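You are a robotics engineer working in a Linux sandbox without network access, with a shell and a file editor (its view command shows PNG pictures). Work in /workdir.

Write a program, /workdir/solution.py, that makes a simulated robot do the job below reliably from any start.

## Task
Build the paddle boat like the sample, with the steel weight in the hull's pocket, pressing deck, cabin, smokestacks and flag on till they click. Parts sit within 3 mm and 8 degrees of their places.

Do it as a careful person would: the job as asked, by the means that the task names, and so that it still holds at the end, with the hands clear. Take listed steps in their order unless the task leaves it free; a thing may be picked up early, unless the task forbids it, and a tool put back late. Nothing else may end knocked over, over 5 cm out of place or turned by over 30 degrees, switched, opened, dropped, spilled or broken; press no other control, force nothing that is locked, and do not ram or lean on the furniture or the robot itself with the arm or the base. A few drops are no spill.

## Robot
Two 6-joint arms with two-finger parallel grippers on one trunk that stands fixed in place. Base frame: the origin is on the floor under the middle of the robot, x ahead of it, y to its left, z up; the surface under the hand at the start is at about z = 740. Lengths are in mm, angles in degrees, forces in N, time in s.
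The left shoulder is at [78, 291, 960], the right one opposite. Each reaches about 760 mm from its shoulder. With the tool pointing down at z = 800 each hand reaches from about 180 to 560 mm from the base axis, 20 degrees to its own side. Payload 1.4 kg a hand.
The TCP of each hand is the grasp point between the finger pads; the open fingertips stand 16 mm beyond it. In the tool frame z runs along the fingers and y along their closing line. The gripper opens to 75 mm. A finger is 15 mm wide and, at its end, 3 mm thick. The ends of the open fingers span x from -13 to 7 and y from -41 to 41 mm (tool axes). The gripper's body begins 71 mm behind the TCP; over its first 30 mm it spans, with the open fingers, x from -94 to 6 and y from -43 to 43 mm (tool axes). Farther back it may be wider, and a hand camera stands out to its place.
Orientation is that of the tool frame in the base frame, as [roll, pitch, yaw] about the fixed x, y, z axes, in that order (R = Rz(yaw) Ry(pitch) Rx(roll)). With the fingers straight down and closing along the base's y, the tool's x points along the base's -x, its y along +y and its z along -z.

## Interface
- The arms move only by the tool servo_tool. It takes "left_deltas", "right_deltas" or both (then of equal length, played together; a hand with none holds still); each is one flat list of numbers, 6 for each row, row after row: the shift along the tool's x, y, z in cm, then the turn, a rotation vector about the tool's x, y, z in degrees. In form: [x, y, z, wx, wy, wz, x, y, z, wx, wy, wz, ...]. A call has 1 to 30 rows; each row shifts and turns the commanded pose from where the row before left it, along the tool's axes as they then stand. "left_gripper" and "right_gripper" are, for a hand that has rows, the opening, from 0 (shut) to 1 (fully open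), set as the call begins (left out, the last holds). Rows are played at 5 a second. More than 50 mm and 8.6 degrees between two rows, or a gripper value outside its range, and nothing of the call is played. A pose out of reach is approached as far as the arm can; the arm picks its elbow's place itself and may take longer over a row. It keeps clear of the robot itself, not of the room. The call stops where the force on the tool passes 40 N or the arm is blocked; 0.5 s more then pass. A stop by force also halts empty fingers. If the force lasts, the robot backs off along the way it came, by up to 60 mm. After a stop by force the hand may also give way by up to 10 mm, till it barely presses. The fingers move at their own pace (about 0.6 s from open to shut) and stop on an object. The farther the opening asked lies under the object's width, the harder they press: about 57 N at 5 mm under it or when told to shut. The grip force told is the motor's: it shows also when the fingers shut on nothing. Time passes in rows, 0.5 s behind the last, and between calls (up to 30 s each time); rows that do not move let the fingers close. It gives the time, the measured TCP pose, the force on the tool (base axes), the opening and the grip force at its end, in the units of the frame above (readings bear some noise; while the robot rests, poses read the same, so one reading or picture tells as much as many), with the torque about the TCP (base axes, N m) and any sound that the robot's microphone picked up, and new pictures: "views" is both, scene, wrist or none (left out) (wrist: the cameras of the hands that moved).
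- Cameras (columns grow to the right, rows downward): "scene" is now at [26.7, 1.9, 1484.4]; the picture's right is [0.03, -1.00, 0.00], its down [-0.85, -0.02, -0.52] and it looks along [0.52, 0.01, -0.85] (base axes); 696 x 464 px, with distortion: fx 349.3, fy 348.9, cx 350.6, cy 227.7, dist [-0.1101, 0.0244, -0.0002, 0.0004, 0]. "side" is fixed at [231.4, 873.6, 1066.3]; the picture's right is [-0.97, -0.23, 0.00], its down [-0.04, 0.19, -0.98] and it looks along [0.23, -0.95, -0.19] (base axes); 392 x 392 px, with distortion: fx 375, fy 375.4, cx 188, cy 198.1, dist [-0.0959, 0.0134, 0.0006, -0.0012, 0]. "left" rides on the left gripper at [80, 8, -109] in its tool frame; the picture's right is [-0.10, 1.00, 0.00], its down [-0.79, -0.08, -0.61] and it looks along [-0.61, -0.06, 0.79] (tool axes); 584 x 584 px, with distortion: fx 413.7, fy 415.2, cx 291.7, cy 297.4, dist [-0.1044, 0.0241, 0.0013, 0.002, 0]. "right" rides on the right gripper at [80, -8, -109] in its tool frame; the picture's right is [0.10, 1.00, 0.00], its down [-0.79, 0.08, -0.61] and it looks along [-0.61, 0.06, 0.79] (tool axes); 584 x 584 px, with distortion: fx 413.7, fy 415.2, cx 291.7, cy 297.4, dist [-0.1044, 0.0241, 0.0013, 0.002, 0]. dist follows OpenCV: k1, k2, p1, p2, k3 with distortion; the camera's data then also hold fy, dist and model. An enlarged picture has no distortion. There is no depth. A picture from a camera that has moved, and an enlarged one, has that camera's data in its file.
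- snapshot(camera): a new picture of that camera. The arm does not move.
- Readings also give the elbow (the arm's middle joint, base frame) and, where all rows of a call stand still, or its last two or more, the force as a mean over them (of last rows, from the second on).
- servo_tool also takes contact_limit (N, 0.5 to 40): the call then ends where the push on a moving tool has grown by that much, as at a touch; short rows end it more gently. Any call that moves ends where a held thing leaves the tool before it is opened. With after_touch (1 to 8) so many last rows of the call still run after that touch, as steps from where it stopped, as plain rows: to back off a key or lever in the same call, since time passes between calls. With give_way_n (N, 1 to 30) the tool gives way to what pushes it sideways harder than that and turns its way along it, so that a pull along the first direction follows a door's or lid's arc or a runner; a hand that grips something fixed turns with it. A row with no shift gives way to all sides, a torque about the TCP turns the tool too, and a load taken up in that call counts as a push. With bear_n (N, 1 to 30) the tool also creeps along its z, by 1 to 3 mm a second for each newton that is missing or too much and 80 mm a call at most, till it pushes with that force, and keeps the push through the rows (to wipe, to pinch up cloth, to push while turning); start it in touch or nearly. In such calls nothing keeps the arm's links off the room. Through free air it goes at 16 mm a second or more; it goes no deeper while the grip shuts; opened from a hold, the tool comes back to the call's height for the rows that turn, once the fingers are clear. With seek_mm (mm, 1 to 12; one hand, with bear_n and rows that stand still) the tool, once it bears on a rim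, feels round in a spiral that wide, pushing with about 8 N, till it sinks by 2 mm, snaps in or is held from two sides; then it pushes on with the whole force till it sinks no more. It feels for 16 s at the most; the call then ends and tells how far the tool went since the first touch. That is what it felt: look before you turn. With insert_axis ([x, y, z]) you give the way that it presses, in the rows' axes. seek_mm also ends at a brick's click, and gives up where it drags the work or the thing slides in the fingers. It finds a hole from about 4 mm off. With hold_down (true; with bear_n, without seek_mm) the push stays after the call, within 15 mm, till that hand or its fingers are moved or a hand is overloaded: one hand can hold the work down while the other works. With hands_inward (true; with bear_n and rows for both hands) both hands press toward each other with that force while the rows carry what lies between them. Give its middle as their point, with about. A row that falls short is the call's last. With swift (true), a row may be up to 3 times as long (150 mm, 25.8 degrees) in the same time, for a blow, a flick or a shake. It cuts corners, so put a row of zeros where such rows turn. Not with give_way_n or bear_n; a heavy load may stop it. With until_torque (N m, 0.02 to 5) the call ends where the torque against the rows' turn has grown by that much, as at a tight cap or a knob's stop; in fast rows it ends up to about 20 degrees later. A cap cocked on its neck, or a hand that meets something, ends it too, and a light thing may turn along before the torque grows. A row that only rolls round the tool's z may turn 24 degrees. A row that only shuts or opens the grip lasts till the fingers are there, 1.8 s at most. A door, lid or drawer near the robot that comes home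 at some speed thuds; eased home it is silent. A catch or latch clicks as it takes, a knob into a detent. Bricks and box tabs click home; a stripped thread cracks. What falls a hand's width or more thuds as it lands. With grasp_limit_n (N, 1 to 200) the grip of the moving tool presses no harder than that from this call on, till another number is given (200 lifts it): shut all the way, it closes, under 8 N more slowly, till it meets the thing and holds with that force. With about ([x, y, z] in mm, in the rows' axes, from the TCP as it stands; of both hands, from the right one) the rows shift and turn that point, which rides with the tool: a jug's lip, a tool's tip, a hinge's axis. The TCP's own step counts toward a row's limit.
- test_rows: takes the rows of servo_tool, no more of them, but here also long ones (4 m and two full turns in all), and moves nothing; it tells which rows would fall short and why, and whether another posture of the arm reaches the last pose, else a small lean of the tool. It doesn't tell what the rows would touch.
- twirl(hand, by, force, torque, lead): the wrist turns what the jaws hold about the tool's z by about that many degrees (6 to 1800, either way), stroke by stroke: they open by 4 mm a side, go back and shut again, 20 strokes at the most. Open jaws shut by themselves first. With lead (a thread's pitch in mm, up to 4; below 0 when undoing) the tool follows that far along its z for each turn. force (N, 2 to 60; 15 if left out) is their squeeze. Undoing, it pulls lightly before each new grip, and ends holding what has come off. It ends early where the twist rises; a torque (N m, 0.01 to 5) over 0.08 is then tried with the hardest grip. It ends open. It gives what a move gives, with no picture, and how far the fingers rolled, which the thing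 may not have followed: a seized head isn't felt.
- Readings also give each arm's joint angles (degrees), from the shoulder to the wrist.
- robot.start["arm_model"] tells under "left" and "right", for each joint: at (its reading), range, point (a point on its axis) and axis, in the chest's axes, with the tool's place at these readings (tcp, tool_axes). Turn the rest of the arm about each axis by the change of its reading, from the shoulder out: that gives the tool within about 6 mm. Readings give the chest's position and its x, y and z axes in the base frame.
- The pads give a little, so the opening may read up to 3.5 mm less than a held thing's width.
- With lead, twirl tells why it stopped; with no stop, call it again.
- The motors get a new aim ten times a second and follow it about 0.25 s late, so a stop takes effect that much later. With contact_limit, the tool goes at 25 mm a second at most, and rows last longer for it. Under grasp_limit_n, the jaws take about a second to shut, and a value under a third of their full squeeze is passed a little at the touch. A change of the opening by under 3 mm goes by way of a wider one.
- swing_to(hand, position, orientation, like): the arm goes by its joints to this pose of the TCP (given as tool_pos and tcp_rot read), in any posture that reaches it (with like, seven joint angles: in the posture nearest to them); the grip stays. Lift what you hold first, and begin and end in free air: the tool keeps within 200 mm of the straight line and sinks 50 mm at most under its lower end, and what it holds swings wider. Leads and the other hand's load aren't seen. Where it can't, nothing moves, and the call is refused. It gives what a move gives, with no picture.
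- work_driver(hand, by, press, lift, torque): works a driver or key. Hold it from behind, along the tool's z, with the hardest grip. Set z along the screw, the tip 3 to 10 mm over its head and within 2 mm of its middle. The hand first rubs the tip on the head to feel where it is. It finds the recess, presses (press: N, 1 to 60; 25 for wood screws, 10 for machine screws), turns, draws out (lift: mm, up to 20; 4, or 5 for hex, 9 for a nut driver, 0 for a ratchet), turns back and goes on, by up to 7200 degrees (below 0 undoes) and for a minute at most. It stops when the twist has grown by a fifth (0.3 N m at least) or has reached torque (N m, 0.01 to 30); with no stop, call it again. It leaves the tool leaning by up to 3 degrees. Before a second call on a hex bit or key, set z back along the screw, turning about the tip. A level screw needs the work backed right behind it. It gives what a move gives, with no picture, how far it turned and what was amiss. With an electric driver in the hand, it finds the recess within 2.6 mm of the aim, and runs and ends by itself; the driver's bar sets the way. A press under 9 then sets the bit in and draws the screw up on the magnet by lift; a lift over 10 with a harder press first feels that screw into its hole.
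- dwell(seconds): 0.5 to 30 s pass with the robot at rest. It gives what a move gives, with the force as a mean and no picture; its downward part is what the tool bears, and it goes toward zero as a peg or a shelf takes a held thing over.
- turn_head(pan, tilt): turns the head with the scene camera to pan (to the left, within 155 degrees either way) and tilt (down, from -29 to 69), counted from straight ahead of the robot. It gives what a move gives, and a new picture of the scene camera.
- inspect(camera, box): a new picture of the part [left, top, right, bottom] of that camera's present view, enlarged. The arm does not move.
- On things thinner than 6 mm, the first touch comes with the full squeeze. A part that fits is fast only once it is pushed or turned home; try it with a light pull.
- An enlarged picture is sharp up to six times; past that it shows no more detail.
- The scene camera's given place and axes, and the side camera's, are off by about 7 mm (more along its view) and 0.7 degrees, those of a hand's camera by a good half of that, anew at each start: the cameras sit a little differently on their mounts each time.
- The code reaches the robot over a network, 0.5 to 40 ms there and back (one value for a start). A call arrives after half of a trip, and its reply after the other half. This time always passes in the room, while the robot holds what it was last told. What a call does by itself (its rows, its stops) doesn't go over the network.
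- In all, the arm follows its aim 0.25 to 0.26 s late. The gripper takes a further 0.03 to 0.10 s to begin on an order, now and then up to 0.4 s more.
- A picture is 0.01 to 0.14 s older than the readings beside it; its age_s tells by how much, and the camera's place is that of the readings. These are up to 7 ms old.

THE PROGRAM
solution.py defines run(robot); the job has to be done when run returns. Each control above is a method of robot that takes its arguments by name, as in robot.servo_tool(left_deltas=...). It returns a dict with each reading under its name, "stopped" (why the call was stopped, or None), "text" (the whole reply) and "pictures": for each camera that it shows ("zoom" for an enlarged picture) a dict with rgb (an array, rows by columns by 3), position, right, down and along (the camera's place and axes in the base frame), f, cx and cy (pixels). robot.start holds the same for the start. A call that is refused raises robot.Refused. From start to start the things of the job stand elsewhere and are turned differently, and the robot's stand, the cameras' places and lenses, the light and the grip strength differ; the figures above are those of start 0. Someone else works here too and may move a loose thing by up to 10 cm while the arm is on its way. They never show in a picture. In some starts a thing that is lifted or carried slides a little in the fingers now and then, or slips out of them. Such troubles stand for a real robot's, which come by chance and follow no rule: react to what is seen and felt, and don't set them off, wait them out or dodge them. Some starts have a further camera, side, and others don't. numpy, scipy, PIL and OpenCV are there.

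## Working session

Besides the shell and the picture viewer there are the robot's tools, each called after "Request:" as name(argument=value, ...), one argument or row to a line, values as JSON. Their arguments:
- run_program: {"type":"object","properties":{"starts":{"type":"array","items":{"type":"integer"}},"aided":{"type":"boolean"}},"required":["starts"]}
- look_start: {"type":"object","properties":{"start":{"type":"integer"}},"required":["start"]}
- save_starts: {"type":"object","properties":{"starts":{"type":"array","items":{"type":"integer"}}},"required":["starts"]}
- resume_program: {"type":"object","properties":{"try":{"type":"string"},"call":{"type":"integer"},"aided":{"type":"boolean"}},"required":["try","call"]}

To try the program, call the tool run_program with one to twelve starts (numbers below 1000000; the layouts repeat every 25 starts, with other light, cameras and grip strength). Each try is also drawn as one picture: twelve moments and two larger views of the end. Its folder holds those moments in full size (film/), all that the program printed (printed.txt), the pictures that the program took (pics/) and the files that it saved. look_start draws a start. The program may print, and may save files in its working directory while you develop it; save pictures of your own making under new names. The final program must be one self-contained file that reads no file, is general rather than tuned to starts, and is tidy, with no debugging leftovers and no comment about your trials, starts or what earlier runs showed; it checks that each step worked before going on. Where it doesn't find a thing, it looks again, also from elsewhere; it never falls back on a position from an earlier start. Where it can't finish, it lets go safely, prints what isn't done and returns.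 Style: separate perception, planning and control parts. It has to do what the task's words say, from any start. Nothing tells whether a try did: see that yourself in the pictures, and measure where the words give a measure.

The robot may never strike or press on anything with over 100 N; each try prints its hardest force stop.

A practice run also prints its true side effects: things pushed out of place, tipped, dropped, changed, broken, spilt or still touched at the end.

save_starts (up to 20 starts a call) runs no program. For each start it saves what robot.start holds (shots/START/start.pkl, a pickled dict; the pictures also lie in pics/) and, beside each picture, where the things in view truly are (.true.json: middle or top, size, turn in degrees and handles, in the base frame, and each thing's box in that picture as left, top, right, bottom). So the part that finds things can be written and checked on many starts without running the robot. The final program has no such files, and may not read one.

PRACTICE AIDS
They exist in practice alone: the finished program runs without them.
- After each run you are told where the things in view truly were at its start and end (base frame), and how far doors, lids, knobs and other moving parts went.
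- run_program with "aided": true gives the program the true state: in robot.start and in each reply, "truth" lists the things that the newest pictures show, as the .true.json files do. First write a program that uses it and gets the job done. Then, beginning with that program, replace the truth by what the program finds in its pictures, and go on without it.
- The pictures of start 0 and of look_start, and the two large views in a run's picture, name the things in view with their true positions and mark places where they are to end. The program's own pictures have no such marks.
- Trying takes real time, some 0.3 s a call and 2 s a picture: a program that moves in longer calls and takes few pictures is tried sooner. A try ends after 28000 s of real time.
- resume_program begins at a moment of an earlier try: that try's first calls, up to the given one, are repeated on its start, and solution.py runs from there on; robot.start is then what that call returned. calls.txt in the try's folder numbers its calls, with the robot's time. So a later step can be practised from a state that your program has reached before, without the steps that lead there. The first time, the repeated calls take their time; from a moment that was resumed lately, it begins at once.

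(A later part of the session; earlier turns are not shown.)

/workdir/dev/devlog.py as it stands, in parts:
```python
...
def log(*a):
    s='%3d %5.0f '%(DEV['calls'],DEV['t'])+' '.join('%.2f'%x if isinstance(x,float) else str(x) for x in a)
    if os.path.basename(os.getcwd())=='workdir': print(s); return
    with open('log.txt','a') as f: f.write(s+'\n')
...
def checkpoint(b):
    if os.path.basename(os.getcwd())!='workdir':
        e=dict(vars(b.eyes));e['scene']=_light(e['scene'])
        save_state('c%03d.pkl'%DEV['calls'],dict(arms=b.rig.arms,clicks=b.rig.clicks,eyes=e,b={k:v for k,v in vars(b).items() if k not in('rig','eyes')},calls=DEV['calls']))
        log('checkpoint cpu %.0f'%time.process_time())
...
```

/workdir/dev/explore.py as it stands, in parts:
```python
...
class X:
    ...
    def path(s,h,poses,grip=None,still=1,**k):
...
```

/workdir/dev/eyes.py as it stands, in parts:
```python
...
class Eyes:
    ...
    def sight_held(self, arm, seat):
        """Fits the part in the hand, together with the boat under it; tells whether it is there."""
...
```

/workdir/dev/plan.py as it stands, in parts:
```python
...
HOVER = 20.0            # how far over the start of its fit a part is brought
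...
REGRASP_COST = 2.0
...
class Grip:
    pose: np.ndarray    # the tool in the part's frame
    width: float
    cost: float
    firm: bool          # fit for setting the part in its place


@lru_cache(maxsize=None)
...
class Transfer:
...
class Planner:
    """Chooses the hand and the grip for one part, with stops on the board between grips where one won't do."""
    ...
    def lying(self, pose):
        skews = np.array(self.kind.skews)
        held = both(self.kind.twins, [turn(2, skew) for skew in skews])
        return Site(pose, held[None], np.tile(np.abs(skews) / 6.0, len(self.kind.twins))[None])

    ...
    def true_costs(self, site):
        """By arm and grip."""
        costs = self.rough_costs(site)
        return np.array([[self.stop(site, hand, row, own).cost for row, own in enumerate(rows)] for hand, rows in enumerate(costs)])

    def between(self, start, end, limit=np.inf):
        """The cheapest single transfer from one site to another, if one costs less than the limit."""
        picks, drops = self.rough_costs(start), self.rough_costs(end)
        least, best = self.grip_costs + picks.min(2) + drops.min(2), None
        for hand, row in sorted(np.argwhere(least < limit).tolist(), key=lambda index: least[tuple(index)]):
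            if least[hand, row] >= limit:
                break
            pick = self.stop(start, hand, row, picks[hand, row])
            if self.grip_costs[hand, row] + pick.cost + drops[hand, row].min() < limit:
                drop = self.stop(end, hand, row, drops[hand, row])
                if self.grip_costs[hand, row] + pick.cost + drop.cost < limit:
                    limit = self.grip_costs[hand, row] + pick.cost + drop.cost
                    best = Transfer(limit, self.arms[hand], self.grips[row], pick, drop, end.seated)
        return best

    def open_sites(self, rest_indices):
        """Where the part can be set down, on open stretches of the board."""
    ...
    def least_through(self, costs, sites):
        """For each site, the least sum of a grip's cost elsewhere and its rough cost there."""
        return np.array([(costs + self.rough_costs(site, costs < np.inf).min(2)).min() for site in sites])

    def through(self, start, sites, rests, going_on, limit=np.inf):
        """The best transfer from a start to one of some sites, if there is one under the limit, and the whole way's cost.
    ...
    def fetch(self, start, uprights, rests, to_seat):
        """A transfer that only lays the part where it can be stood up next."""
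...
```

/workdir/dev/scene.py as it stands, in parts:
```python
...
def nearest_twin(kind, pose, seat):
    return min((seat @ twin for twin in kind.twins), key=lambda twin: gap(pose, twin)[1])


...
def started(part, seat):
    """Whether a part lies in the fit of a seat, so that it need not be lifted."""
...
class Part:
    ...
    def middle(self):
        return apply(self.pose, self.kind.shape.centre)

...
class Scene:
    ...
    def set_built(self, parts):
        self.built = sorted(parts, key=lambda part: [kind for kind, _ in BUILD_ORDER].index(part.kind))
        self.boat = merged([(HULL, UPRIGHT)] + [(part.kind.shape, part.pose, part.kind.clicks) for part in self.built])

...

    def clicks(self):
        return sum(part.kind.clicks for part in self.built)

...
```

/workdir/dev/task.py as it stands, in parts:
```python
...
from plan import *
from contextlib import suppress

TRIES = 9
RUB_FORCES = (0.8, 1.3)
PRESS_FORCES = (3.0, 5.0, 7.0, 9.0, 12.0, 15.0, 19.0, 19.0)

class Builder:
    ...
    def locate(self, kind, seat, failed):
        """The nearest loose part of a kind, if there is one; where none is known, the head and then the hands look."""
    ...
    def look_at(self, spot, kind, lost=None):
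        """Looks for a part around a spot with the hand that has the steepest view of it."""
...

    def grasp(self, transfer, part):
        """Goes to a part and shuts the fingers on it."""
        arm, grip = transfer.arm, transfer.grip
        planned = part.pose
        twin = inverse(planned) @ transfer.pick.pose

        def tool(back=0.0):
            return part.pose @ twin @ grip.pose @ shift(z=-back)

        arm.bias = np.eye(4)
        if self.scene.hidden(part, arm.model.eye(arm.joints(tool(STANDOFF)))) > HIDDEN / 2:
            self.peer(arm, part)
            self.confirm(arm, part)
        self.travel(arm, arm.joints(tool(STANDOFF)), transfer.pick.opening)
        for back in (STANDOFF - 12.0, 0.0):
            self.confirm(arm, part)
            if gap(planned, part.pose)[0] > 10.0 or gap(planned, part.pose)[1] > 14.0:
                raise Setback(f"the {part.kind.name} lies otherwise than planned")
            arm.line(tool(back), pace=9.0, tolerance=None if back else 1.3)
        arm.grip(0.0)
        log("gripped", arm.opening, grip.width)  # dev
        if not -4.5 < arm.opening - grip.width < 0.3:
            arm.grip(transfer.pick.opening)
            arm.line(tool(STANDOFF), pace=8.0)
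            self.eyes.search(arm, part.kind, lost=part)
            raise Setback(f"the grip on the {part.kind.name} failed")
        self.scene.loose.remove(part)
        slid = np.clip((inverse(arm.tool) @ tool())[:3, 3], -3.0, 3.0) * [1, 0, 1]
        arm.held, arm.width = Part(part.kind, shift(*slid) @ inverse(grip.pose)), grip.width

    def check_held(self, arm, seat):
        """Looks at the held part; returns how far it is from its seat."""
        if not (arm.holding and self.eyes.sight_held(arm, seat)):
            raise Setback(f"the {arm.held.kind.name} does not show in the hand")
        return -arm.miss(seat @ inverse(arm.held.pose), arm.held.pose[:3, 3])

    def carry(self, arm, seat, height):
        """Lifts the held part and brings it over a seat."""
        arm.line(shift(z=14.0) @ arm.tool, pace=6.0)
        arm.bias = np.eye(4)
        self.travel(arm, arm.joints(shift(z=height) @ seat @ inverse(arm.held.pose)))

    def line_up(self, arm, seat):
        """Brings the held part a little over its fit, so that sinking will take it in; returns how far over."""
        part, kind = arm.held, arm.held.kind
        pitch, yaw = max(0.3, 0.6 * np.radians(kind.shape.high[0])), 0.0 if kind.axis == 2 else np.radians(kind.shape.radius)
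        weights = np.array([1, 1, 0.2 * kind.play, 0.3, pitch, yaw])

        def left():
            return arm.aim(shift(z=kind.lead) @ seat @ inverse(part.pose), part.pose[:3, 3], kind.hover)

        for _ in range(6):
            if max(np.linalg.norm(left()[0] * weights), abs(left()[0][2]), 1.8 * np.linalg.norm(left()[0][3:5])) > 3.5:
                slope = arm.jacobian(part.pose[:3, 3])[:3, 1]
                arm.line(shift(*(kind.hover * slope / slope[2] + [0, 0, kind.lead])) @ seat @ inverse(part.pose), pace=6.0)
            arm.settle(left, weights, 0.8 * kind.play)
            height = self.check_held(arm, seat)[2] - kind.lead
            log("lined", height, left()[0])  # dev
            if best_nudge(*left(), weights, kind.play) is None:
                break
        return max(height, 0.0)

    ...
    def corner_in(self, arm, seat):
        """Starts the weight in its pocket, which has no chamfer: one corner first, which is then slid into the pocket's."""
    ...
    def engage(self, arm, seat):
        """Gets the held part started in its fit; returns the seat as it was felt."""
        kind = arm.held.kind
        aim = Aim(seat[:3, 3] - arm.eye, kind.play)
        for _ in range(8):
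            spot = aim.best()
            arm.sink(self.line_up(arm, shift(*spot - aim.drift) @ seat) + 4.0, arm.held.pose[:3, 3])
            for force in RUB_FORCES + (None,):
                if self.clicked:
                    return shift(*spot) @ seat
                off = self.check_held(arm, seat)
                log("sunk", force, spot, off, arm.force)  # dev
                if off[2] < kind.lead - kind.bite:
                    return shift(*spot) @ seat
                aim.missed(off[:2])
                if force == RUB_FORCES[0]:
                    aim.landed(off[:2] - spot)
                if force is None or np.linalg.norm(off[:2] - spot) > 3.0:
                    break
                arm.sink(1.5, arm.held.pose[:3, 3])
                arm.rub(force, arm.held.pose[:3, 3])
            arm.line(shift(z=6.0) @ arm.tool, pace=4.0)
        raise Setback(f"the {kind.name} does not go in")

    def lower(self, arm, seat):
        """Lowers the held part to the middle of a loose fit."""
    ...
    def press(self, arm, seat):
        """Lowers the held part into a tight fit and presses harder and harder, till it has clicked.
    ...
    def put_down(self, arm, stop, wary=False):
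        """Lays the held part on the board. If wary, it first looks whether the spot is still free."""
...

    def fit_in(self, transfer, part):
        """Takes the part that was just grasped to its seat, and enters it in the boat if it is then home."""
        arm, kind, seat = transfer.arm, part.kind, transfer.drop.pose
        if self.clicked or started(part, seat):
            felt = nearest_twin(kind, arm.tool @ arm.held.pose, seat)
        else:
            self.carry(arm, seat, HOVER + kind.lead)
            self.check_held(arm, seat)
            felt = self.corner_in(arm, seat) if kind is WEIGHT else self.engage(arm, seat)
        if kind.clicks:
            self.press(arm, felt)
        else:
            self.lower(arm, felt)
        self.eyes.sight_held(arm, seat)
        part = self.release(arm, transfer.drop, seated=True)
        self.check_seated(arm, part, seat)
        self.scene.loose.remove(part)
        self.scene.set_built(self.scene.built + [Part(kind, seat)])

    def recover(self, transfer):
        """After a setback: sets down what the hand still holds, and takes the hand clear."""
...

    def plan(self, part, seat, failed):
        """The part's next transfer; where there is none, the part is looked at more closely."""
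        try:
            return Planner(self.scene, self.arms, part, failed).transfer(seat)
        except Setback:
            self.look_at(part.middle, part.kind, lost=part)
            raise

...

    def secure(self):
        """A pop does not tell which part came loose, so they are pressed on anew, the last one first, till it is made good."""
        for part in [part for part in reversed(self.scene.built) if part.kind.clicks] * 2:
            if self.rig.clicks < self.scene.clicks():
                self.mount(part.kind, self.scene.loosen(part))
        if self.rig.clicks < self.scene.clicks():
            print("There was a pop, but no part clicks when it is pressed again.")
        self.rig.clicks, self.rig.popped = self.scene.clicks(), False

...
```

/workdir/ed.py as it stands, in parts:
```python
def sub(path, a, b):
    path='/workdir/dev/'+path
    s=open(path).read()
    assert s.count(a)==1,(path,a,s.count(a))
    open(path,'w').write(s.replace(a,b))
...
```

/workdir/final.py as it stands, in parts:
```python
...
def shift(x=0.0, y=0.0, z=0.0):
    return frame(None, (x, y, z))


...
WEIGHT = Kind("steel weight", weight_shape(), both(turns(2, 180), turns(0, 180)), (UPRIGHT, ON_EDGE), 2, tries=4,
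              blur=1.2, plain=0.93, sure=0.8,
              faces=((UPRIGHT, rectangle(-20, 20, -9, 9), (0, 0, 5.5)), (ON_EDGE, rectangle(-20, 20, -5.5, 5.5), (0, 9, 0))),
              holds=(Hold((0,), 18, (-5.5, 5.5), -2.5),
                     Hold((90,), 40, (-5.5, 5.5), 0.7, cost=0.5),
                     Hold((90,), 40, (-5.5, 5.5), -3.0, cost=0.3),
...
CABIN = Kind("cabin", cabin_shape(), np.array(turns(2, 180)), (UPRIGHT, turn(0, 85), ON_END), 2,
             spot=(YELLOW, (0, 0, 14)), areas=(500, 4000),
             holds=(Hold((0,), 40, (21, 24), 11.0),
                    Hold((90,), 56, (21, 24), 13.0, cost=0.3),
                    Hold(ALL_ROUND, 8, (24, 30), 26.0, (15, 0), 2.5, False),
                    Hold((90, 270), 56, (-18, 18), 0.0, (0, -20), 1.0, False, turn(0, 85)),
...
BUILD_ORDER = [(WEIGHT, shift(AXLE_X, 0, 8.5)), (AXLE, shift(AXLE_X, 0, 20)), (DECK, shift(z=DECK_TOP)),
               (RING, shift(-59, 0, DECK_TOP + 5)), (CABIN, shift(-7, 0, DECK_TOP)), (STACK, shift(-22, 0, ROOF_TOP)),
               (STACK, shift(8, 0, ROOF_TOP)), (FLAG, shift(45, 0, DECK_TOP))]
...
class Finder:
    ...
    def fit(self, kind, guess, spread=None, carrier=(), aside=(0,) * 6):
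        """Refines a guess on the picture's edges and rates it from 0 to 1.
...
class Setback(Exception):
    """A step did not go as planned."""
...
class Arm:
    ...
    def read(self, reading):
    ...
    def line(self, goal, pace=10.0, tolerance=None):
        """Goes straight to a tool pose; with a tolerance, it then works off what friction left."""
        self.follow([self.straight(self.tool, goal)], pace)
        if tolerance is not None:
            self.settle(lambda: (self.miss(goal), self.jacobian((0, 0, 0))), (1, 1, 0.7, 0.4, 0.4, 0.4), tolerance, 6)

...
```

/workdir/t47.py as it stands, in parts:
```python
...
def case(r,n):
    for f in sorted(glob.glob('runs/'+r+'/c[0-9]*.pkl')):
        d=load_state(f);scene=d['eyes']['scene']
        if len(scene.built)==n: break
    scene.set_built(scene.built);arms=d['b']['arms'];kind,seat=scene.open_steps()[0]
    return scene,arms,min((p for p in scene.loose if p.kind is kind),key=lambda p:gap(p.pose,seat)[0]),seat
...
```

```bash
cd /workdir; grep -n "life ring" runs/054_start313/log.txt | head; awk '/PLAN life ring/{f=1} f&&n++<45' runs/054_start313/log.txt | cut -c1-170 | grep -v "^ *fit\|sight" | head -50; cat dev/arm.py
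```

```text
5: 10    11   found life ring 0.83 [356.8 -55.9   5. ] lean 0 up 1.0
218:128   197 PLAN life ring right 0.86 final True w 28 52.00 52.00 [356.8 -55.9   5. ] tilt [ 9.9 10. ]
221:130   204 sight life ring 0.89 [ 1.8  1.2 -0.1 -0.2  0.  -4.6] [81.5]
224:132   205 sight life ring 0.88 [ 0.7 -0.   0.  -0.1  0.  -0.3] [80.7]
230:138   221 sight life ring 0.94 [ 0.6  0.1 -0.9  0.1 -0.6 -0. ] [92.8 81. ]
236:141   224 sight life ring 0.89 [ 0. -0.  0. -0.  0. -0.] [87.9 72.6]
240:143   226 sight life ring 0.84 [-0. -0.  0.  0. -0. -0.] [81.3 71.9]
244:145   229 sight life ring 0.90 [ 0.  0. -0.  0.  0. -0.] [88.3 68.9]
248:147   230 sight life ring 0.92 [ 0. -0. -0.  0.  0. -0.] [90.4 71.8]
252:149   232 sight life ring 0.91 [ 0.  0. -0.  0.  0. -0.] [89.5 71.4]
128   197 PLAN life ring right 0.86 final True w 28 52.00 52.00 [356.8 -55.9   5. ] tilt [ 9.9 10. ]
128   197 route 3 32.00
130   204   placed 0.00 False [0. 0. 0. 0. 0. 0.]
130   204   camera [ 0.1 -0.  -0.3 -0.  -0.  -0. ]
132   205   placed 0.00 False [-0.  -0.   0.1  0.  -0.  -0. ]
132   205   camera [ 0.1 -0.1  0.   0.   0.   0. ]
133   207     nudge [-0.6 -1.1 -0.3 -0.2  0.1 -0.1] [-0.3  0.4  0.4 -0.3 -0.4 -0. ]
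134   209 gripped 25.40 28
135   210 route 4 32.00
138   221   placed 0.78 False [ 0.1  0.4 -0.1 -0.  -0.1  0. ]
138   221   camera [ 0.   0.4 -0.1 -0.  -0.1  0. ]
139   223     nudge [ 0.3 -3.1 -1.8  0.4  0.4  0. ] [-0.1  0.   1.4 -0.8  0.   0.6]
140   224     nudged [  0.  21.   0.  59.   0. 237.] [  1.  33.  -7.  80.   3. 234.]
140   224     nudge [-0.7  0.4  0.6  1.2  0.7  2.3] [-0.   0.1  0.5 -0.  -0.   0.6]
141   224   placed 0.71 False [-0.2 -0.2  0.1  0.1 -0.  -0. ]
141   224   camera [-0.2 -0.1  0.1  0.  -0.1  0. ]
141   224 lined 4.12 [-0.9  0.3  0.9  1.2  0.8  2.3]
143   226   placed 0.69 False [-0.   0.2 -0.  -0.   0.   0. ]
143   226   camera [-0.2  0.1  0.  -0.  -0.   0. ]
143   226 sunk 0.80 [0. 0.] [ 1.1 -0.4 15.8 -1.5 -1.  -2.4] [-7.1  0.5 -0.3]
145   229   placed 0.68 False [ 0.   0.3 -0.6 -0.   0.   0. ]
145   229   camera [-0.1  0.4 -0.6 -0.   0.   0. ]
145   229 lowered [-4.7  4.9 16.8  0.8  1.1 -0.3] [ 6.9 -0.2  5.4]
147   230   placed 0.69 False [-0.1 -0.  -0.1  0.  -0.  -0. ]
147   230   camera [-0.1  0.2 -0.5  0.  -0.   0. ]
147   230 lowered [-4.7  5.  16.9  0.7  1.1 -0.2] [ 1.2 -0.7  3.4]
149   232   placed 0.68 False [ 0.  -0.2  0.2  0.  -0.  -0. ]
149   232   camera [-0.1 -0.1 -0.1  0.  -0.   0. ]
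149   232 lowered [-4.7  5.  16.9  0.4  0.8 -0.2] [-2.2 -0.4  2. ]
151   233   placed 0.72 False [-0.   0.1  0.2  0.   0.  -0. ]
151   233   camera [-0.1  0.   0.1  0.  -0.  -0. ]
154   237   placed 0.82 False [ 0.1 -0.4 -0.   0.1 -0.   0. ]
154   237 route 1 32.00
156   239   placed 0.79 False [-0.5 -0.1 -0.3  0.  -0.   0.1]
from kin import *
import re
from devlog import *  # dev


STRETCHED = 30.0    # the elbow angle under which the arm gets hard to steer


class Setback(Exception):
    """A step did not go as planned."""


class Rig:
    """The robot's controls, its newest readings, and how many parts were heard to click on and not to pop off again."""

    def __init__(self, robot):
        self.robot, self.clicks, self.popped = robot, 0, False
        self.arms = {hand: Arm(self, hand, robot.start) for hand in HANDS}

    def call(self, control, **arguments):
        try:
            reply = getattr(self.robot, control)(**arguments)
        except self.robot.Refused as refusal:
            raise Setback(f"{control} was refused: {refusal}")
        log_reply(control, reply)  # dev
        if "left_tool_pos" in reply:
            for arm in self.arms.values():
                arm.read(reply)
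        words = re.findall("[a-z]+", reply["text"].lower())
        self.clicks += words.count("snap") + words.count("click") - words.count("pop")
        self.popped |= "pop" in words
        return reply


def read_pose(reading, hand):
    roll, pitch, yaw = reading[hand + "_tcp_rot"]
    return shift(*reading[hand + "_tool_pos"]) @ turn(2, yaw) @ turn(1, pitch) @ turn(0, roll)


class Arm:
    """Moves one soft arm by its joints. Poses are true ones in the hull's frame, once the arm has its model."""

    def __init__(self, rig, hand, reading):
        self.rig, self.hand = rig, hand
        self.model, self.bias = None, np.eye(4)
        self.q, self.slack = None, np.zeros(6)
        self.read(reading)
        self.command, self.adrift = self.q.copy(), True
        self.bands = {1: DEAD_BAND.copy(), -1: DEAD_BAND.copy()}
        self.held, self.width = None, 0.0

    def read(self, reading):
        q = np.delete(reading[self.hand + "_joint angles"], 2)
        told, tool = read_pose(reading, self.hand), forward(self.hand, q)
        weights = np.array([0.16] * 3 + [0.85] * 3)    # the joints' noise over the pose's
        J = jacobian(self.hand, q, (0, 0, 0)) * weights[:, None]
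        q = q + np.linalg.solve(J.T @ J + np.eye(6), J.T @ (offset(tool, told) * weights))
        if self.q is not None:
            self.slack = np.clip(self.slack + q - self.q, -BACKLASH, BACKLASH)
        self.q, self.opening = q, reading[self.hand + "_opening"]
        self.force = np.array(reading[self.hand + "_contact_force"])

    @property
    def angles(self):
        """The joints beyond their backlash."""
        return self.q - self.slack

    @property
    def holding(self):
        return self.held is not None and self.opening > self.width - 4.5

    @property
    def tool(self):
        return self.bias @ self.model.tool(self.angles)

    @property
    def eye(self):
        return (self.tool @ self.model.mount)[:3, 3]

    def joints(self, tool):
        """Joint angles for a tool pose. Rather than stretch the arm out, the tool leans outward a little."""
        tool = inverse(self.bias) @ tool
        across = unit(np.cross(tool[:3, 3] - self.model.footing()[:3] @ np.r_[arm_root(self.hand), 1], [0, 0, 1]))
        for lean in np.arange(0.0, 12.0, 0.5):
            q = self.model.joints(frame(rotvec(np.radians(lean) * across) @ tool[:3, :3], tool[:3, 3]))
            if q[2] > STRETCHED and joint_margin(q) > -3.0:
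                return q
        raise Setback("a pose is out of reach")

    def send(self, commands, opening=None, rest=1):
        """Plays joint commands as rows, and then rows that stand still."""
        rows, reached = [], []
        last = self.command
        for q in list(commands) + list(commands[-1:]) * rest:
            q = np.clip(q, JOINT_LOW - [0, 0, 6, 0, 0, 0], JOINT_HIGH)
            far, turned = gap(forward(self.hand, last), forward(self.hand, q))
            steps = np.linspace(last, q, 2 + int(max(far / 42.0, turned / 7.8)))
            for a, b in zip(steps, steps[1:]):
                rows.append(untwist(inverse(forward(self.hand, a)) @ forward(self.hand, b)) * [0.1, 0.1, 0.1, 1, 1, 1])
                reached.append(b)
            last = q
        for k in range(0, len(rows), 30):
            arguments = {self.hand + "_deltas": np.ravel(rows[k:k + 30]).tolist()}
            if opening is not None:
                arguments[self.hand + "_gripper"] = float(np.clip(opening / 75.0, 0, 1))
            reply = self.rig.call("servo_tool", **arguments)
            self.command = reached[k:k + 30][-1]
            if reply["stopped"] or "out of reach" in reply["text"]:
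                self.command, self.adrift = self.q.copy(), True
                if "left the tool" in reply["text"]:
                    self.width = np.inf
                raise Setback(reply["stopped"] or "a row was out of reach")

    def anchor(self):
        """In free air: makes the robot's commanded pose, which rows only ever shift, the one that is kept here."""
        M = forward(self.hand, self.command)
        angles = np.degrees([np.arctan2(M[2, 1], M[2, 2]), -np.arcsin(M[2, 0]), np.arctan2(M[1, 0], M[0, 0])])
        self.rig.call("swing_to", hand=self.hand, position=M[:3, 3].tolist(), orientation=angles.tolist(),
                      like=np.insert(self.command, 2, 0.0).tolist())
        self.adrift = False

    def lead(self, directions):
        """What friction takes from the command of joints that turn these ways."""
        return np.where(directions > 0, self.bands[1], self.bands[-1]) * directions

    def follow(self, legs, pace=35.0, opening=None, rest=1):
        """Goes along legs, each a list of joint angles, easing in and out of each; pace is in mm a row."""
        commands, last, directions = [], self.angles, np.zeros(6)
        for leg in legs:
            way = np.array([last] + list(leg))
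            tools = [forward(self.hand, q) for q in way]
            lengths = [max(*np.array(gap(a, b)) / [pace, min(6.5, pace / 3.0)], 1e-6) for a, b in zip(tools, tools[1:])]
            along = np.r_[0, np.cumsum(np.maximum(lengths, np.abs(np.diff(way, axis=0)).max(1) / 7.0))]
            count = int(np.ceil(along[-1] + 1.2 * min(along[-1], 1.0)))
            speeds = np.minimum(1.0, 0.35 * np.minimum(np.arange(count) + 1, count - np.arange(count)))
            for s in np.cumsum(speeds) / speeds.sum() * along[-1]:
                q = np.array([np.interp(s, along, column) for column in way.T])
                moving = (np.abs(q - last) > 0.04) | ((directions == 0) & (np.abs(way[-1] - way[0]) > 0.08))
                directions = np.where(moving, np.sign(q - last), directions)
                commands.append(q + BACKLASH * directions + self.lead(directions))
                last = q
        start = self.q
        self.send(commands, opening, rest)
        self.note_friction(np.where(np.abs(self.q - start) > 0.3, directions, 0))

    def note_friction(self, directions):
        lag = (self.command - self.q) * directions
        for way, band in self.bands.items():
            usual = (directions == way) & (np.abs(lag - band) < 0.5)
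            band[usual] += 0.25 * (lag - band)[usual]

    def straight(self, start, goal):
        """Joint angles along the straight line between two tool poses."""
        count = 1 + int(max(np.array(gap(start, goal)) / [10.0, 4.0]))
        return [self.joints(blend(start, goal, t)) for t in np.linspace(0, 1, count + 1)[1:]]

    def line(self, goal, pace=10.0, tolerance=None):
        """Goes straight to a tool pose; with a tolerance, it then works off what friction left."""
        self.follow([self.straight(self.tool, goal)], pace)
        if tolerance is not None:
            self.settle(lambda: (self.miss(goal), self.jacobian((0, 0, 0))), (1, 1, 0.7, 0.4, 0.4, 0.4), tolerance, 6)

    def miss(self, goal, point=(0, 0, 0)):
        """What is left to a goal: the shift of a point in the tool's frame, and the turn; in the hull's axes."""
        return offset(self.tool, goal, point)

    def jacobian(self, point):
        return np.kron(np.eye(2), self.model.footing()[:3, :3]) @ jacobian(self.hand, self.q, point)

    def aim(self, goal, point, hover):
        """What would be left to a goal once the shoulder alone had brought a point to its height, and its Jacobian.

        In place of the height it tells how far the point is from hovering that much over the goal."""
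        J, miss = self.jacobian(point), self.miss(goal, point)
        sinking = np.outer(J[:, 1], np.eye(6)[2]) / J[2, 1]
        sinking[2, 2] = 0.0
        return miss - sinking @ miss + hover * np.eye(6)[2], J - sinking @ J

    def settle(self, left, weights, tolerance, tries=10):
        """Nudges the joints through their friction till what is left, a miss and its Jacobian, is small."""
        driven = np.ones(6, bool)
        for _ in range(tries):
            step = best_nudge(*left(), np.asarray(weights, float), tolerance)
            log("    nudge", left()[0], self.command - self.q)  # dev
            if step is None:
                return
            directions = np.sign(step)
            step += np.abs(directions) * (BACKLASH * directions - self.slack)
            band = np.abs(self.lead(directions))
            lag = directions * np.clip((self.command - self.q) * directions, 0.75 * band, 2.0 * band)
            idle, driven = np.where(driven, self.eased(), self.command), directions != 0
            before = self.q  # dev
            self.send([np.where(driven, self.q + lag + step, idle)])
            log("    nudged", np.round(step * 100), np.round((self.q - before) * 100))  # dev

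    def eased(self):
        """Commands that leave the joints where they are, well inside their friction."""
        return self.q + 0.3 * (self.command - self.q)

    def sink(self, depth, point):
        """Lowers a point by the shoulder alone, which keeps a truer line than all joints together."""
        start, target = self.eased(), self.eased()
        start[1] = max(self.command[1], self.q[1] + 0.7 * self.bands[1][1])
        target[1] = max(self.command[1], self.q[1] + self.bands[1][1]) - depth / self.jacobian(point)[2, 1]
        self.send(list(np.linspace(start, target, 2 + int(depth / 2.5))))

    def feel_down(self):
        """Lowers the tool till something stops it."""
        for _ in range(25):
            height = self.tool[2, 3]
            self.follow([self.straight(self.tool, shift(z=-8.0) @ self.tool)], 4.0)
            if self.tool[2, 3] > height - 4.0:
                return

    def beyond(self, force, point):
        """What the commands need on top for a point of the tool to push with a force, in the hull's axes."""
        return push_offset(self.hand, self.q, point, self.model.footing()[:3, :3].T @ np.asarray(force, float))

    def shove(self, forces, point):
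        """Adds one force after the other to what a point that rests on something pushes with."""
        stops = [self.command] + [self.command + self.beyond(force, point) for force in forces]
        self.send([a + min(t, 1.0) * (b - a) for a, b in zip(stops, stops[1:]) for t in (0.35, 0.7, 1.05, 1.4)])

    def rub(self, force, point):
        """Pushes a point that rests on something sideways, with a force that goes round twice."""
        phases = np.linspace(0, 1, 17)[1:]
        sizes = force * np.minimum(0.5 + 0.6 * phases, 6.0 * (1 - phases))
        sides = np.c_[sizes * np.cos(4 * np.pi * phases), sizes * np.sin(4 * np.pi * phases), 0 * phases]
        self.send([self.command + self.beyond(side, point) for side in sides])

    def push(self, force, point, goal, pace=2.5):
        """Makes a point of the tool push with a force once it is at a goal nearby; pace is in degrees a row."""
        target = self.joints(goal) + self.slack + self.beyond(force, point)
        self.send(list(np.linspace(self.command, target, 2 + int(np.abs(target - self.command).max() / pace))[1:]))

    def grip(self, opening):
        self.send([self.command], opening, rest=0)


JOINT_SETS = [[j for j in range(6) if mask >> j & 1] for mask in range(1, 64)]


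def best_nudge(miss, J, weights, tolerance):
    """The small step of a few joints that is expected to leave the least of a miss, given that each joint moves jerkily.

    None if the miss is within the tolerance, or if little of it can be taken away."""
    miss, J = miss * weights, J * weights[:, None]
    jerk = (np.array([0.09, 0.12, 0.28, 0.08, 0.1, 0.1]) * np.linalg.norm(J, axis=0)) ** 2
    least, best = np.inf, None
    for joints in JOINT_SETS:
        step = np.zeros(6)
        step[joints] = np.linalg.solve(J[:, joints].T @ J[:, joints] + 0.05 * np.eye(len(joints)), J[:, joints].T @ miss)
        left = ((miss - J @ step) ** 2).sum() + jerk[joints].sum() + 0.02 * ((J * step) ** 2).sum()
        if left < least:
            least, best = left, step
    return best if np.linalg.norm(miss) > tolerance and np.linalg.norm(J @ best) > 0.5 * tolerance else None
```

```bash
cd /workdir; cat ed.py; cat dev/devlog.py; cat > /tmp/e1.py <<'E'
import sys;sys.path.insert(0,'/workdir')
from ed import *
sub('scene.py','''    def clicks(self):
        return sum''','''    def when_due(self, kind):
        """The scene with the boat as it will be when the last part of a kind is due, and that part's seat."""
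        step = max(k for k, (other, _) in enumerate(BUILD_ORDER) if other is kind)
        later = copy(self)
        later.set_built(Part(*earlier) for earlier in BUILD_ORDER[:step])
        return later, BUILD_ORDER[step][1]

    def clicks(self):
        return sum''')
sub('plan.py','''    cost: float
    arm: "Arm"
''','''    cost: float
    part: Part
    arm: "Arm"
''')
sub('plan.py','Transfer(limit, self.arms[hand]','Transfer(limit, self.part, self.arms[hand]')
sub('plan.py','''            return best
        sites = self.open_sites([0])
        stood = [self.lying(site.pose) for site in sites]
        ways = np.array([sum(np.linalg.norm((site.pose - pose)[:2, 3]) for pose in (start.pose, seat)) / 1500.0 for site in sites])
        rests = ways + self.least_through(self.grip_costs + self.true_costs(end), stood)

        def to_seat(k, limit):
            last = self.between(stood[k], end, limit - ways[k])
            return last.cost + ways[k] if last else np.inf

        return self.through(start, sites, rests, to_seat, limit)[0] or best or self.fetch(start, sites, rests, to_seat)
''','''            return best
        stations = self.stations(end)
        return self.through(start, *stations, limit)[0] or best or self.fetch(start, *stations)

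    def clearance(self):
        """A transfer to open board, if the growing boat would leave hardly a grip for the part where it lies."""
        scene, seat = self.scene.when_due(self.kind)
        later, start = Planner(scene, self.arms, self.part, self.failed), self.lying(self.part.pose)
        now, then = (np.sort(planner.grip_costs + planner.true_costs(start), axis=None)[4] for planner in (self, later))
        return self.through(start, *later.stations(later.seat(seat)))[0] if then > now + REGRASP_COST + 1.0 else None

    def stations(self, end):
        """Sites to stand the part on, the least cost of going on from each to an end, and a function for the true cost."""
        sites = self.open_sites([0])
        stood = [self.lying(site.pose) for site in sites]
        ways = np.array([sum(np.linalg.norm((site.pose - pose)[:2, 3]) for pose in (self.part.pose, end.pose)) for site in sites]) / 1500.0

        def going_on(k, limit):
            last = self.between(stood[k], end, limit - ways[k])
            return last.cost + ways[k] if last else np.inf

        return sites, ways + self.least_through(self.grip_costs + self.true_costs(end), stood), going_on
''')
sub('task.py','''    def grasp(self, transfer, part):
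        """Goes to a part and shuts the fingers on it."""
        arm, grip = transfer.arm, transfer.grip
''','''    def grasp(self, transfer):
        """Goes to a part and shuts the fingers on it."""
        part, arm, grip = transfer.part, transfer.arm, transfer.grip
''')
sub('task.py','for _ in range(8):\n            spot','for _ in range(6):\n            spot')
sub('task.py','''    def fit_in(self, transfer, part):
        """Takes the part that was just grasped to its seat, and enters it in the boat if it is then home."""
        arm, kind, seat = transfer.arm, part.kind, transfer.drop.pose
        if self.clicked or started(part, seat):
            felt = nearest_twin(kind, arm.tool @ arm.held.pose, seat)
        else:
            self.carry(arm, seat, HOVER + kind.lead)
            self.check_held(arm, seat)
            felt = self.corner_in(arm, seat) if kind is WEIGHT else self.engage(arm, seat)
        if kind.clicks:
            self.press(arm, felt)
        else:
            self.lower(arm, felt)
        self.eyes.sight_held(arm, seat)
        part = self.release''','''    def sent_home(self, arm, felt):
        """Takes the held part down its fit; tells whether it went in, and did not stay on top."""
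        kind = arm.held.kind
        if kind.clicks:
            self.press(arm, felt)
        else:
            self.lower(arm, felt)
        self.eyes.sight_held(arm, felt)
        return self.clicked or (arm.tool @ arm.held.pose - felt)[2, 3] < max(kind.lead - 1.5 * kind.bite, 3.0)

    def insert(self, arm, seat):
        """Brings the held part to its seat and into its fit."""
        kind = arm.held.kind
        self.carry(arm, seat, HOVER + kind.lead)
        for _ in range(3):
            self.check_held(arm, seat)
            if self.sent_home(arm, self.corner_in(arm, seat) if kind is WEIGHT else self.engage(arm, seat)):
                return
            arm.line(shift(z=8.0) @ arm.tool, pace=4.0)
        raise Setback(f"the {kind.name} stays on top of its fit")

    def fit_in(self, transfer):
        """Takes the part that was just grasped to its seat, and enters it in the boat if it is then home."""
        arm, kind, seat = transfer.arm, transfer.part.kind, transfer.drop.pose
        in_fit = self.clicked or started(transfer.part, seat)
        if not (in_fit and self.sent_home(arm, nearest_twin(kind, arm.tool @ arm.held.pose, seat))):
            self.insert(arm, seat)
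        part = self.release''')
s=open('/workdir/dev/task.py').read()
a=s.index('    def plan(self, part, seat, failed):');b=s.index('    def secure(self):')
s=s[:a]+'''    def plan_mounting(self, kind, seat, failed):
        """The next transfer toward a seat; where there is none, the part is looked at more closely."""
        part = self.locate(kind, seat, failed)
        if part is None:
            print(f"The {kind.name} is nowhere to be seen.")
            return None
        try:
            return Planner(self.scene, self.arms, part, failed).transfer(seat)
        except Setback:
            self.look_at(part.middle, kind, lost=part)
            raise

    def plan_clearing(self, failed):
        """The next transfer of a part that lies where the growing boat would hem it in."""
        near = [part for part in self.scene.loose if np.linalg.norm(part.middle[:2]) < HEMMED_IN]
        return next(filter(None, (Planner(self.scene, self.arms, part, failed).clearance() for part in near)), None)

    def work(self, plan):
        """Carries out transfers, each planned with those that failed in mind; tells whether one has seated its part."""
        failed, pending = [], None
        for _ in range(TRIES):
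            try:
                if pending is not None:
                    self.recover(pending)
                    pending = None
                checkpoint(self)  # dev
                transfer = pending = plan(failed)
                if transfer is None:
                    return False
                log("PLAN", transfer.part.kind.name, transfer.arm.hand, transfer.cost, "final", transfer.final, "w", transfer.grip.width, transfer.pick.opening, transfer.drop.opening, transfer.part.middle, "tilt", np.degrees(np.arccos([-(s.pose @ transfer.grip.pose)[2, 2] for s in (transfer.pick, transfer.drop)])))  # dev
                self.grasp(transfer)
                if transfer.final:
                    self.fit_in(transfer)
                    return True
                self.put_down(transfer.arm, transfer.drop, wary=True)
                pending = None
            except (Setback, ValueError) as setback:
                log("SETBACK", repr(setback), "" if isinstance(setback, Setback) else __import__("traceback").format_exc())  # dev
                print(f"Setback: {setback}.")
                failed += [pending] if pending is not None else []
        if pending is not None:
            self.recover(pending)
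        return False

    def mount(self, kind, seat):
        """Gets a part of a kind into its seat."""
        if kind is CABIN:
            self.work(self.plan_clearing)
        if not self.work(partial(self.plan_mounting, kind, seat)):
            raise Setback(f"the {kind.name} could not be fitted")

'''+s[b:]
s=s.replace('from contextlib import suppress\n','from contextlib import suppress\nfrom functools import partial\n').replace('TRIES = 9\n','TRIES = 9\nHEMMED_IN = 200.0       # how near to the boat a part must lie for the cabin to get in the hand\'s way\n')
open('/workdir/dev/task.py','w').write(s)
E
python /tmp/e1.py; cat build.py; grep -n "def sight_held" -A32 dev/eyes.py; grep -n "Transfer(" dev/*.py t*.py
```

```text
def sub(path, a, b):
    path='/workdir/dev/'+path
    s=open(path).read()
    assert s.count(a)==1,(path,a,s.count(a))
    open(path,'w').write(s.replace(a,b))
def between(path, a, b, new):
    """replace from the start of a up to the start of b"""
    path='/workdir/dev/'+path
    s=open(path).read()
    assert s.count(a)==1,(path,a,s.count(a))
    i=s.index(a); j=s.index(b,i+1) if b else len(s)
    open(path,'w').write(s[:i]+new+s[j:])
import numpy as np, cv2, pickle, time, os, re
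np.set_printoptions(precision=1,suppress=True,linewidth=220)
DEV=dict(t=0.0,calls=0,truth=None,n=0,f=None,extra='')
def log(*a):
    s='%3d %5.0f '%(DEV['calls'],DEV['t'])+' '.join('%.2f'%x if isinstance(x,float) else str(x) for x in a)
    if os.path.basename(os.getcwd())=='workdir': print(s); return
    with open('log.txt','a') as f: f.write(s+'\n')
def log_reply(control,r):
    DEV['calls']+=1; DEV['t']=r.get('time_s',DEV['t'])
    if r.get('truth'): DEV['truth']=r['truth']
    extra=[l for l in r['text'].split('\n') if l and not any(l.startswith(p) for p in('left_','right_','time_s','chest','head pan','left joints','right joints','stops so far'))]
    if extra and control not in('inspect',): log('>>',' / '.join(extra)[:400])
def log_picture(tag,picture,matches,rot=True):
    from geom import apply
    DEV['n']+=1
    if os.path.basename(os.getcwd())=='workdir': return
    im=np.ascontiguousarray(picture.rgb[...,::-1]).copy()
    for m in matches:
        u=picture.project(apply(m.body.place,m.points)); w=m.residuals(1.5)[1] if hasattr(m,'ratings') else np.ones(len(u))
        for p,ww in zip(u,w): cv2.circle(im,tuple(int(v) for v in np.round(p*16)),14,(0,200,0) if ww>.1 else (255,0,255),-1,cv2.LINE_AA,4)
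    cv2.imwrite('o%03d_%s.jpg'%(DEV['calls'],tag.replace(' ','_')),im[::-1,::-1] if rot else im)
def dump(tag,obj):
    if os.path.basename(os.getcwd())!='workdir': pickle.dump(obj,open('d%03d_%s.pkl'%(DEV['calls'],tag.replace(' ','_')),'wb'))
import io
def _kinds():
    import models
    return {id(v):k for k,v in vars(models).items() if isinstance(v,(models.Kind,models.Shape))}
class _P(pickle.Pickler):
    def persistent_id(s,o):
        if type(o).__name__=='Rig': return 'RIG'
        if type(o).__name__ in('Kind','Shape'):
            if not hasattr(s,'k'): s.k=_kinds()
            return s.k.get(id(o))
class _U(pickle.Unpickler):
    rig=None
    def persistent_load(s,p):
        import models
        return s.rig if p=='RIG' else getattr(models,p)
def save_state(path,obj):
    with open(path,'wb') as f: _P(f).dump(obj)
def load_state(path,rig=None):
    with open(path,'rb') as f:
        u=_U(f);u.rig=rig;return u.load()
def _light(scene):
    import copy
    s=copy.copy(scene);s.boat=None;return s
def dump_view(data,arm,eyes,camera):
    if os.path.basename(os.getcwd())!='workdir' and DEV.get('views',True):
        save_state('v%03d.pkl'%DEV['calls'],dict(data=data,arm=arm,scene=_light(eyes.scene),white=eyes.white,camera=camera))
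def checkpoint(b):
    if os.path.basename(os.getcwd())!='workdir':
        e=dict(vars(b.eyes));e['scene']=_light(e['scene'])
        save_state('c%03d.pkl'%DEV['calls'],dict(arms=b.rig.arms,clicks=b.rig.clicks,eyes=e,b={k:v for k,v in vars(b).items() if k not in('rig','eyes')},calls=DEV['calls']))
        log('checkpoint cpu %.0f'%time.process_time())
def resume(b,path):
    d=load_state(path,b.rig);b.rig.arms=d['arms'];b.rig.clicks=d['clicks'];vars(b.eyes).update(d['eyes']);vars(b).update(d['b']);DEV['calls']=d['calls']
    b.eyes.scene.set_built(b.eyes.scene.built)
def log_survey(picture,scene):
    from fit import Edges
    for p in scene.loose: log('  found',p.kind.name,p.score,p.middle,'lean %.0f'%p.kind.lean(p.pose),'up %.1f'%p.pose[2,2])
    B=scene.bodies();log_picture('survey',picture,[Edges(picture,b,B) for b in B if len(b.shape.points)],rot=False)
import re
ORDER=[("Geometry",["geom"]),("The arms' kinematics",["kin"]),("Models of the things",["shapes","models"]),("Perception",["fit","scene","see","eyes"]),("Planning",["plan"]),("Control",["arm"]),("The job",["task"])]
HEAD=open('dev/head.txt').read()
out=[HEAD.rstrip()]
for title,mods in ORDER:
    first=True
    for m in mods:
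        L=[];dedent=False
        for l in open(f'dev/{m}.py').read().split('\n'):
            if re.match(r'(import |from \S+ import )',l): continue
            if l.endswith('# dev'):
                dedent=l.split('#')[0].rstrip().endswith(':');continue
            if dedent: l=l[4:];dedent=False
            L.append(l)
        t='\n'.join(L).strip('\n')
        out.append((f'# ---- {title} '.ljust(120,'-')+'\n\n' if first else '')+t);first=False
open('final.py','w').write('\n\n\n'.join(out)+'\n')
231:    def sight_held(self, arm, seat):
232-        """Fits the part in the hand, together with the boat under it; tells whether it is there."""
233-        part, kind = arm.held, arm.held.kind
234-        placed = Part(kind, arm.tool @ part.pose)
235-        finder = self.finder(arm, np.vstack([corners_of(kind, placed.pose, 8.0), corners_of(kind, seat, 24.0)]), part)
236-        camera = finder.picture.chain[0]
237-        carrier = [camera, inverse(arm.model.mount)]
238-        guess = Part(kind, shift(*-part.felt) @ part.pose, 1.0)
239-        if self.scene.hidden(placed, arm.eye) > HIDDEN / 2:
240-            seen = guess
241-        elif not part.score:
242-            seen = best_fit(finder, guess, HELD, carrier)
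243-        else:
244-            seen = finder.fit(kind, guess.pose, UNMOVED, carrier)
245-            if seen.score < part.score - 0.15 or np.any(np.array(gap(seen.pose, guess.pose)) > (0.4, 1.2)):
246-                slid = best_fit(finder, guess, HELD, carrier)
247-                seen = slid if slid.score > seen.score + 0.05 else seen
248-        return self.take(arm, finder, part, Part(kind, shift(*part.felt) @ seen.pose, seen.score), HELD_SURE)
249-
250-    def spot_taken(self, arm, rest):
251-        """Whether something coloured shows on the board where the held part is to be laid."""
252-        corners = corners_of(arm.held.kind, rest, 10.0)
253-        picture, camera = self.hand_picture(arm, corners)
254-        x, y = np.meshgrid(*[np.arange(column.min(), column.max(), 2.0) for column in corners.T[:2]])
255-        points = np.stack([x, y, 0 * x], -1)
256-        pixels = picture.project(points)
257-        known = self.scene.bodies() + self.hand_bodies(arm, camera) + [Body(arm.held.kind.shape, [arm.tool @ arm.held.pose])]
258-        bare = (cast(picture, known, pixels.reshape(-1, 2))[2] < 0).reshape(x.shape) & picture.inside(pixels) & within(BOARD, points)
259-        coloured = np.max([likeness(picture.sample(pixels), colour) for colour in (RED, ORANGE, YELLOW, GREEN)], axis=0) > 0.5
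260-        log("spot", bare.sum(), (bare & coloured).sum())  # dev
261-        log_picture("spot", picture, [])  # dev
262-        return cv2.erode(np.uint8(bare & coloured), np.ones((5, 5), np.uint8), borderValue=0).any()
263-
dev/plan.py:337:                    best = Transfer(limit, self.part, self.arms[hand], self.grips[row], pick, drop, end.seated)
```

```bash
cd /workdir; cat dev/head.txt; sed -i 's/from functools import lru_cache/from functools import lru_cache, partial/' dev/head.txt; cat > t51.py <<'E'
import sys,glob,os,time;sys.path.insert(0,'dev')
from task import *
from t47 import *
for r,n in [('054_start285',4),('051_start279',4),('037_start244',4)]:
    scene,arms,part,seat=case(r,n)
    for part in scene.loose:
        if np.linalg.norm(part.middle[:2])<HEMMED_IN:
            t=time.time();tr=Planner(scene,arms,part).clearance()
            print(r,part.kind.name,part.middle,'%.1fs'%(time.time()-t),tr and (tr.cost,tr.arm.hand,tr.drop.rest[:3,3]))
E
python t51.py
```

```text
"""Builds the paddle boat.

The head camera finds the hull and the loose parts by fitting shape models to its picture. The hands' cameras then tell
where the soft arms truly are. Each part is grasped, lined up over its fit by sight, lowered, pressed till it clicks if
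it is one that does, and checked once it has been let go. Lengths are in mm, angles in degrees and forces in N.
"""
import re
from contextlib import suppress
from copy import copy
from dataclasses import dataclass
from functools import cached_property, lru_cache
from itertools import product

import cv2
import numpy as np
from scipy.spatial import ConvexHull
054_start285 smokestack [ -94.3 -132.    13.5] 3.9s None
054_start285 smokestack [  6.5 -60.   13.5] 9.2s None
054_start285 flag [94.3 75.9 23.4] 5.5s (np.float64(0.909340973073584), 'left', array([127.3,   5.7,  -0.1]))
037_start244 cabin [ -65.4 -106.    15.8] 16.3s None
037_start244 smokestack [-89.5 113.7  13.4] 0.4s None
037_start244 flag [129.9  90.3  23.5] 0.6s None
```

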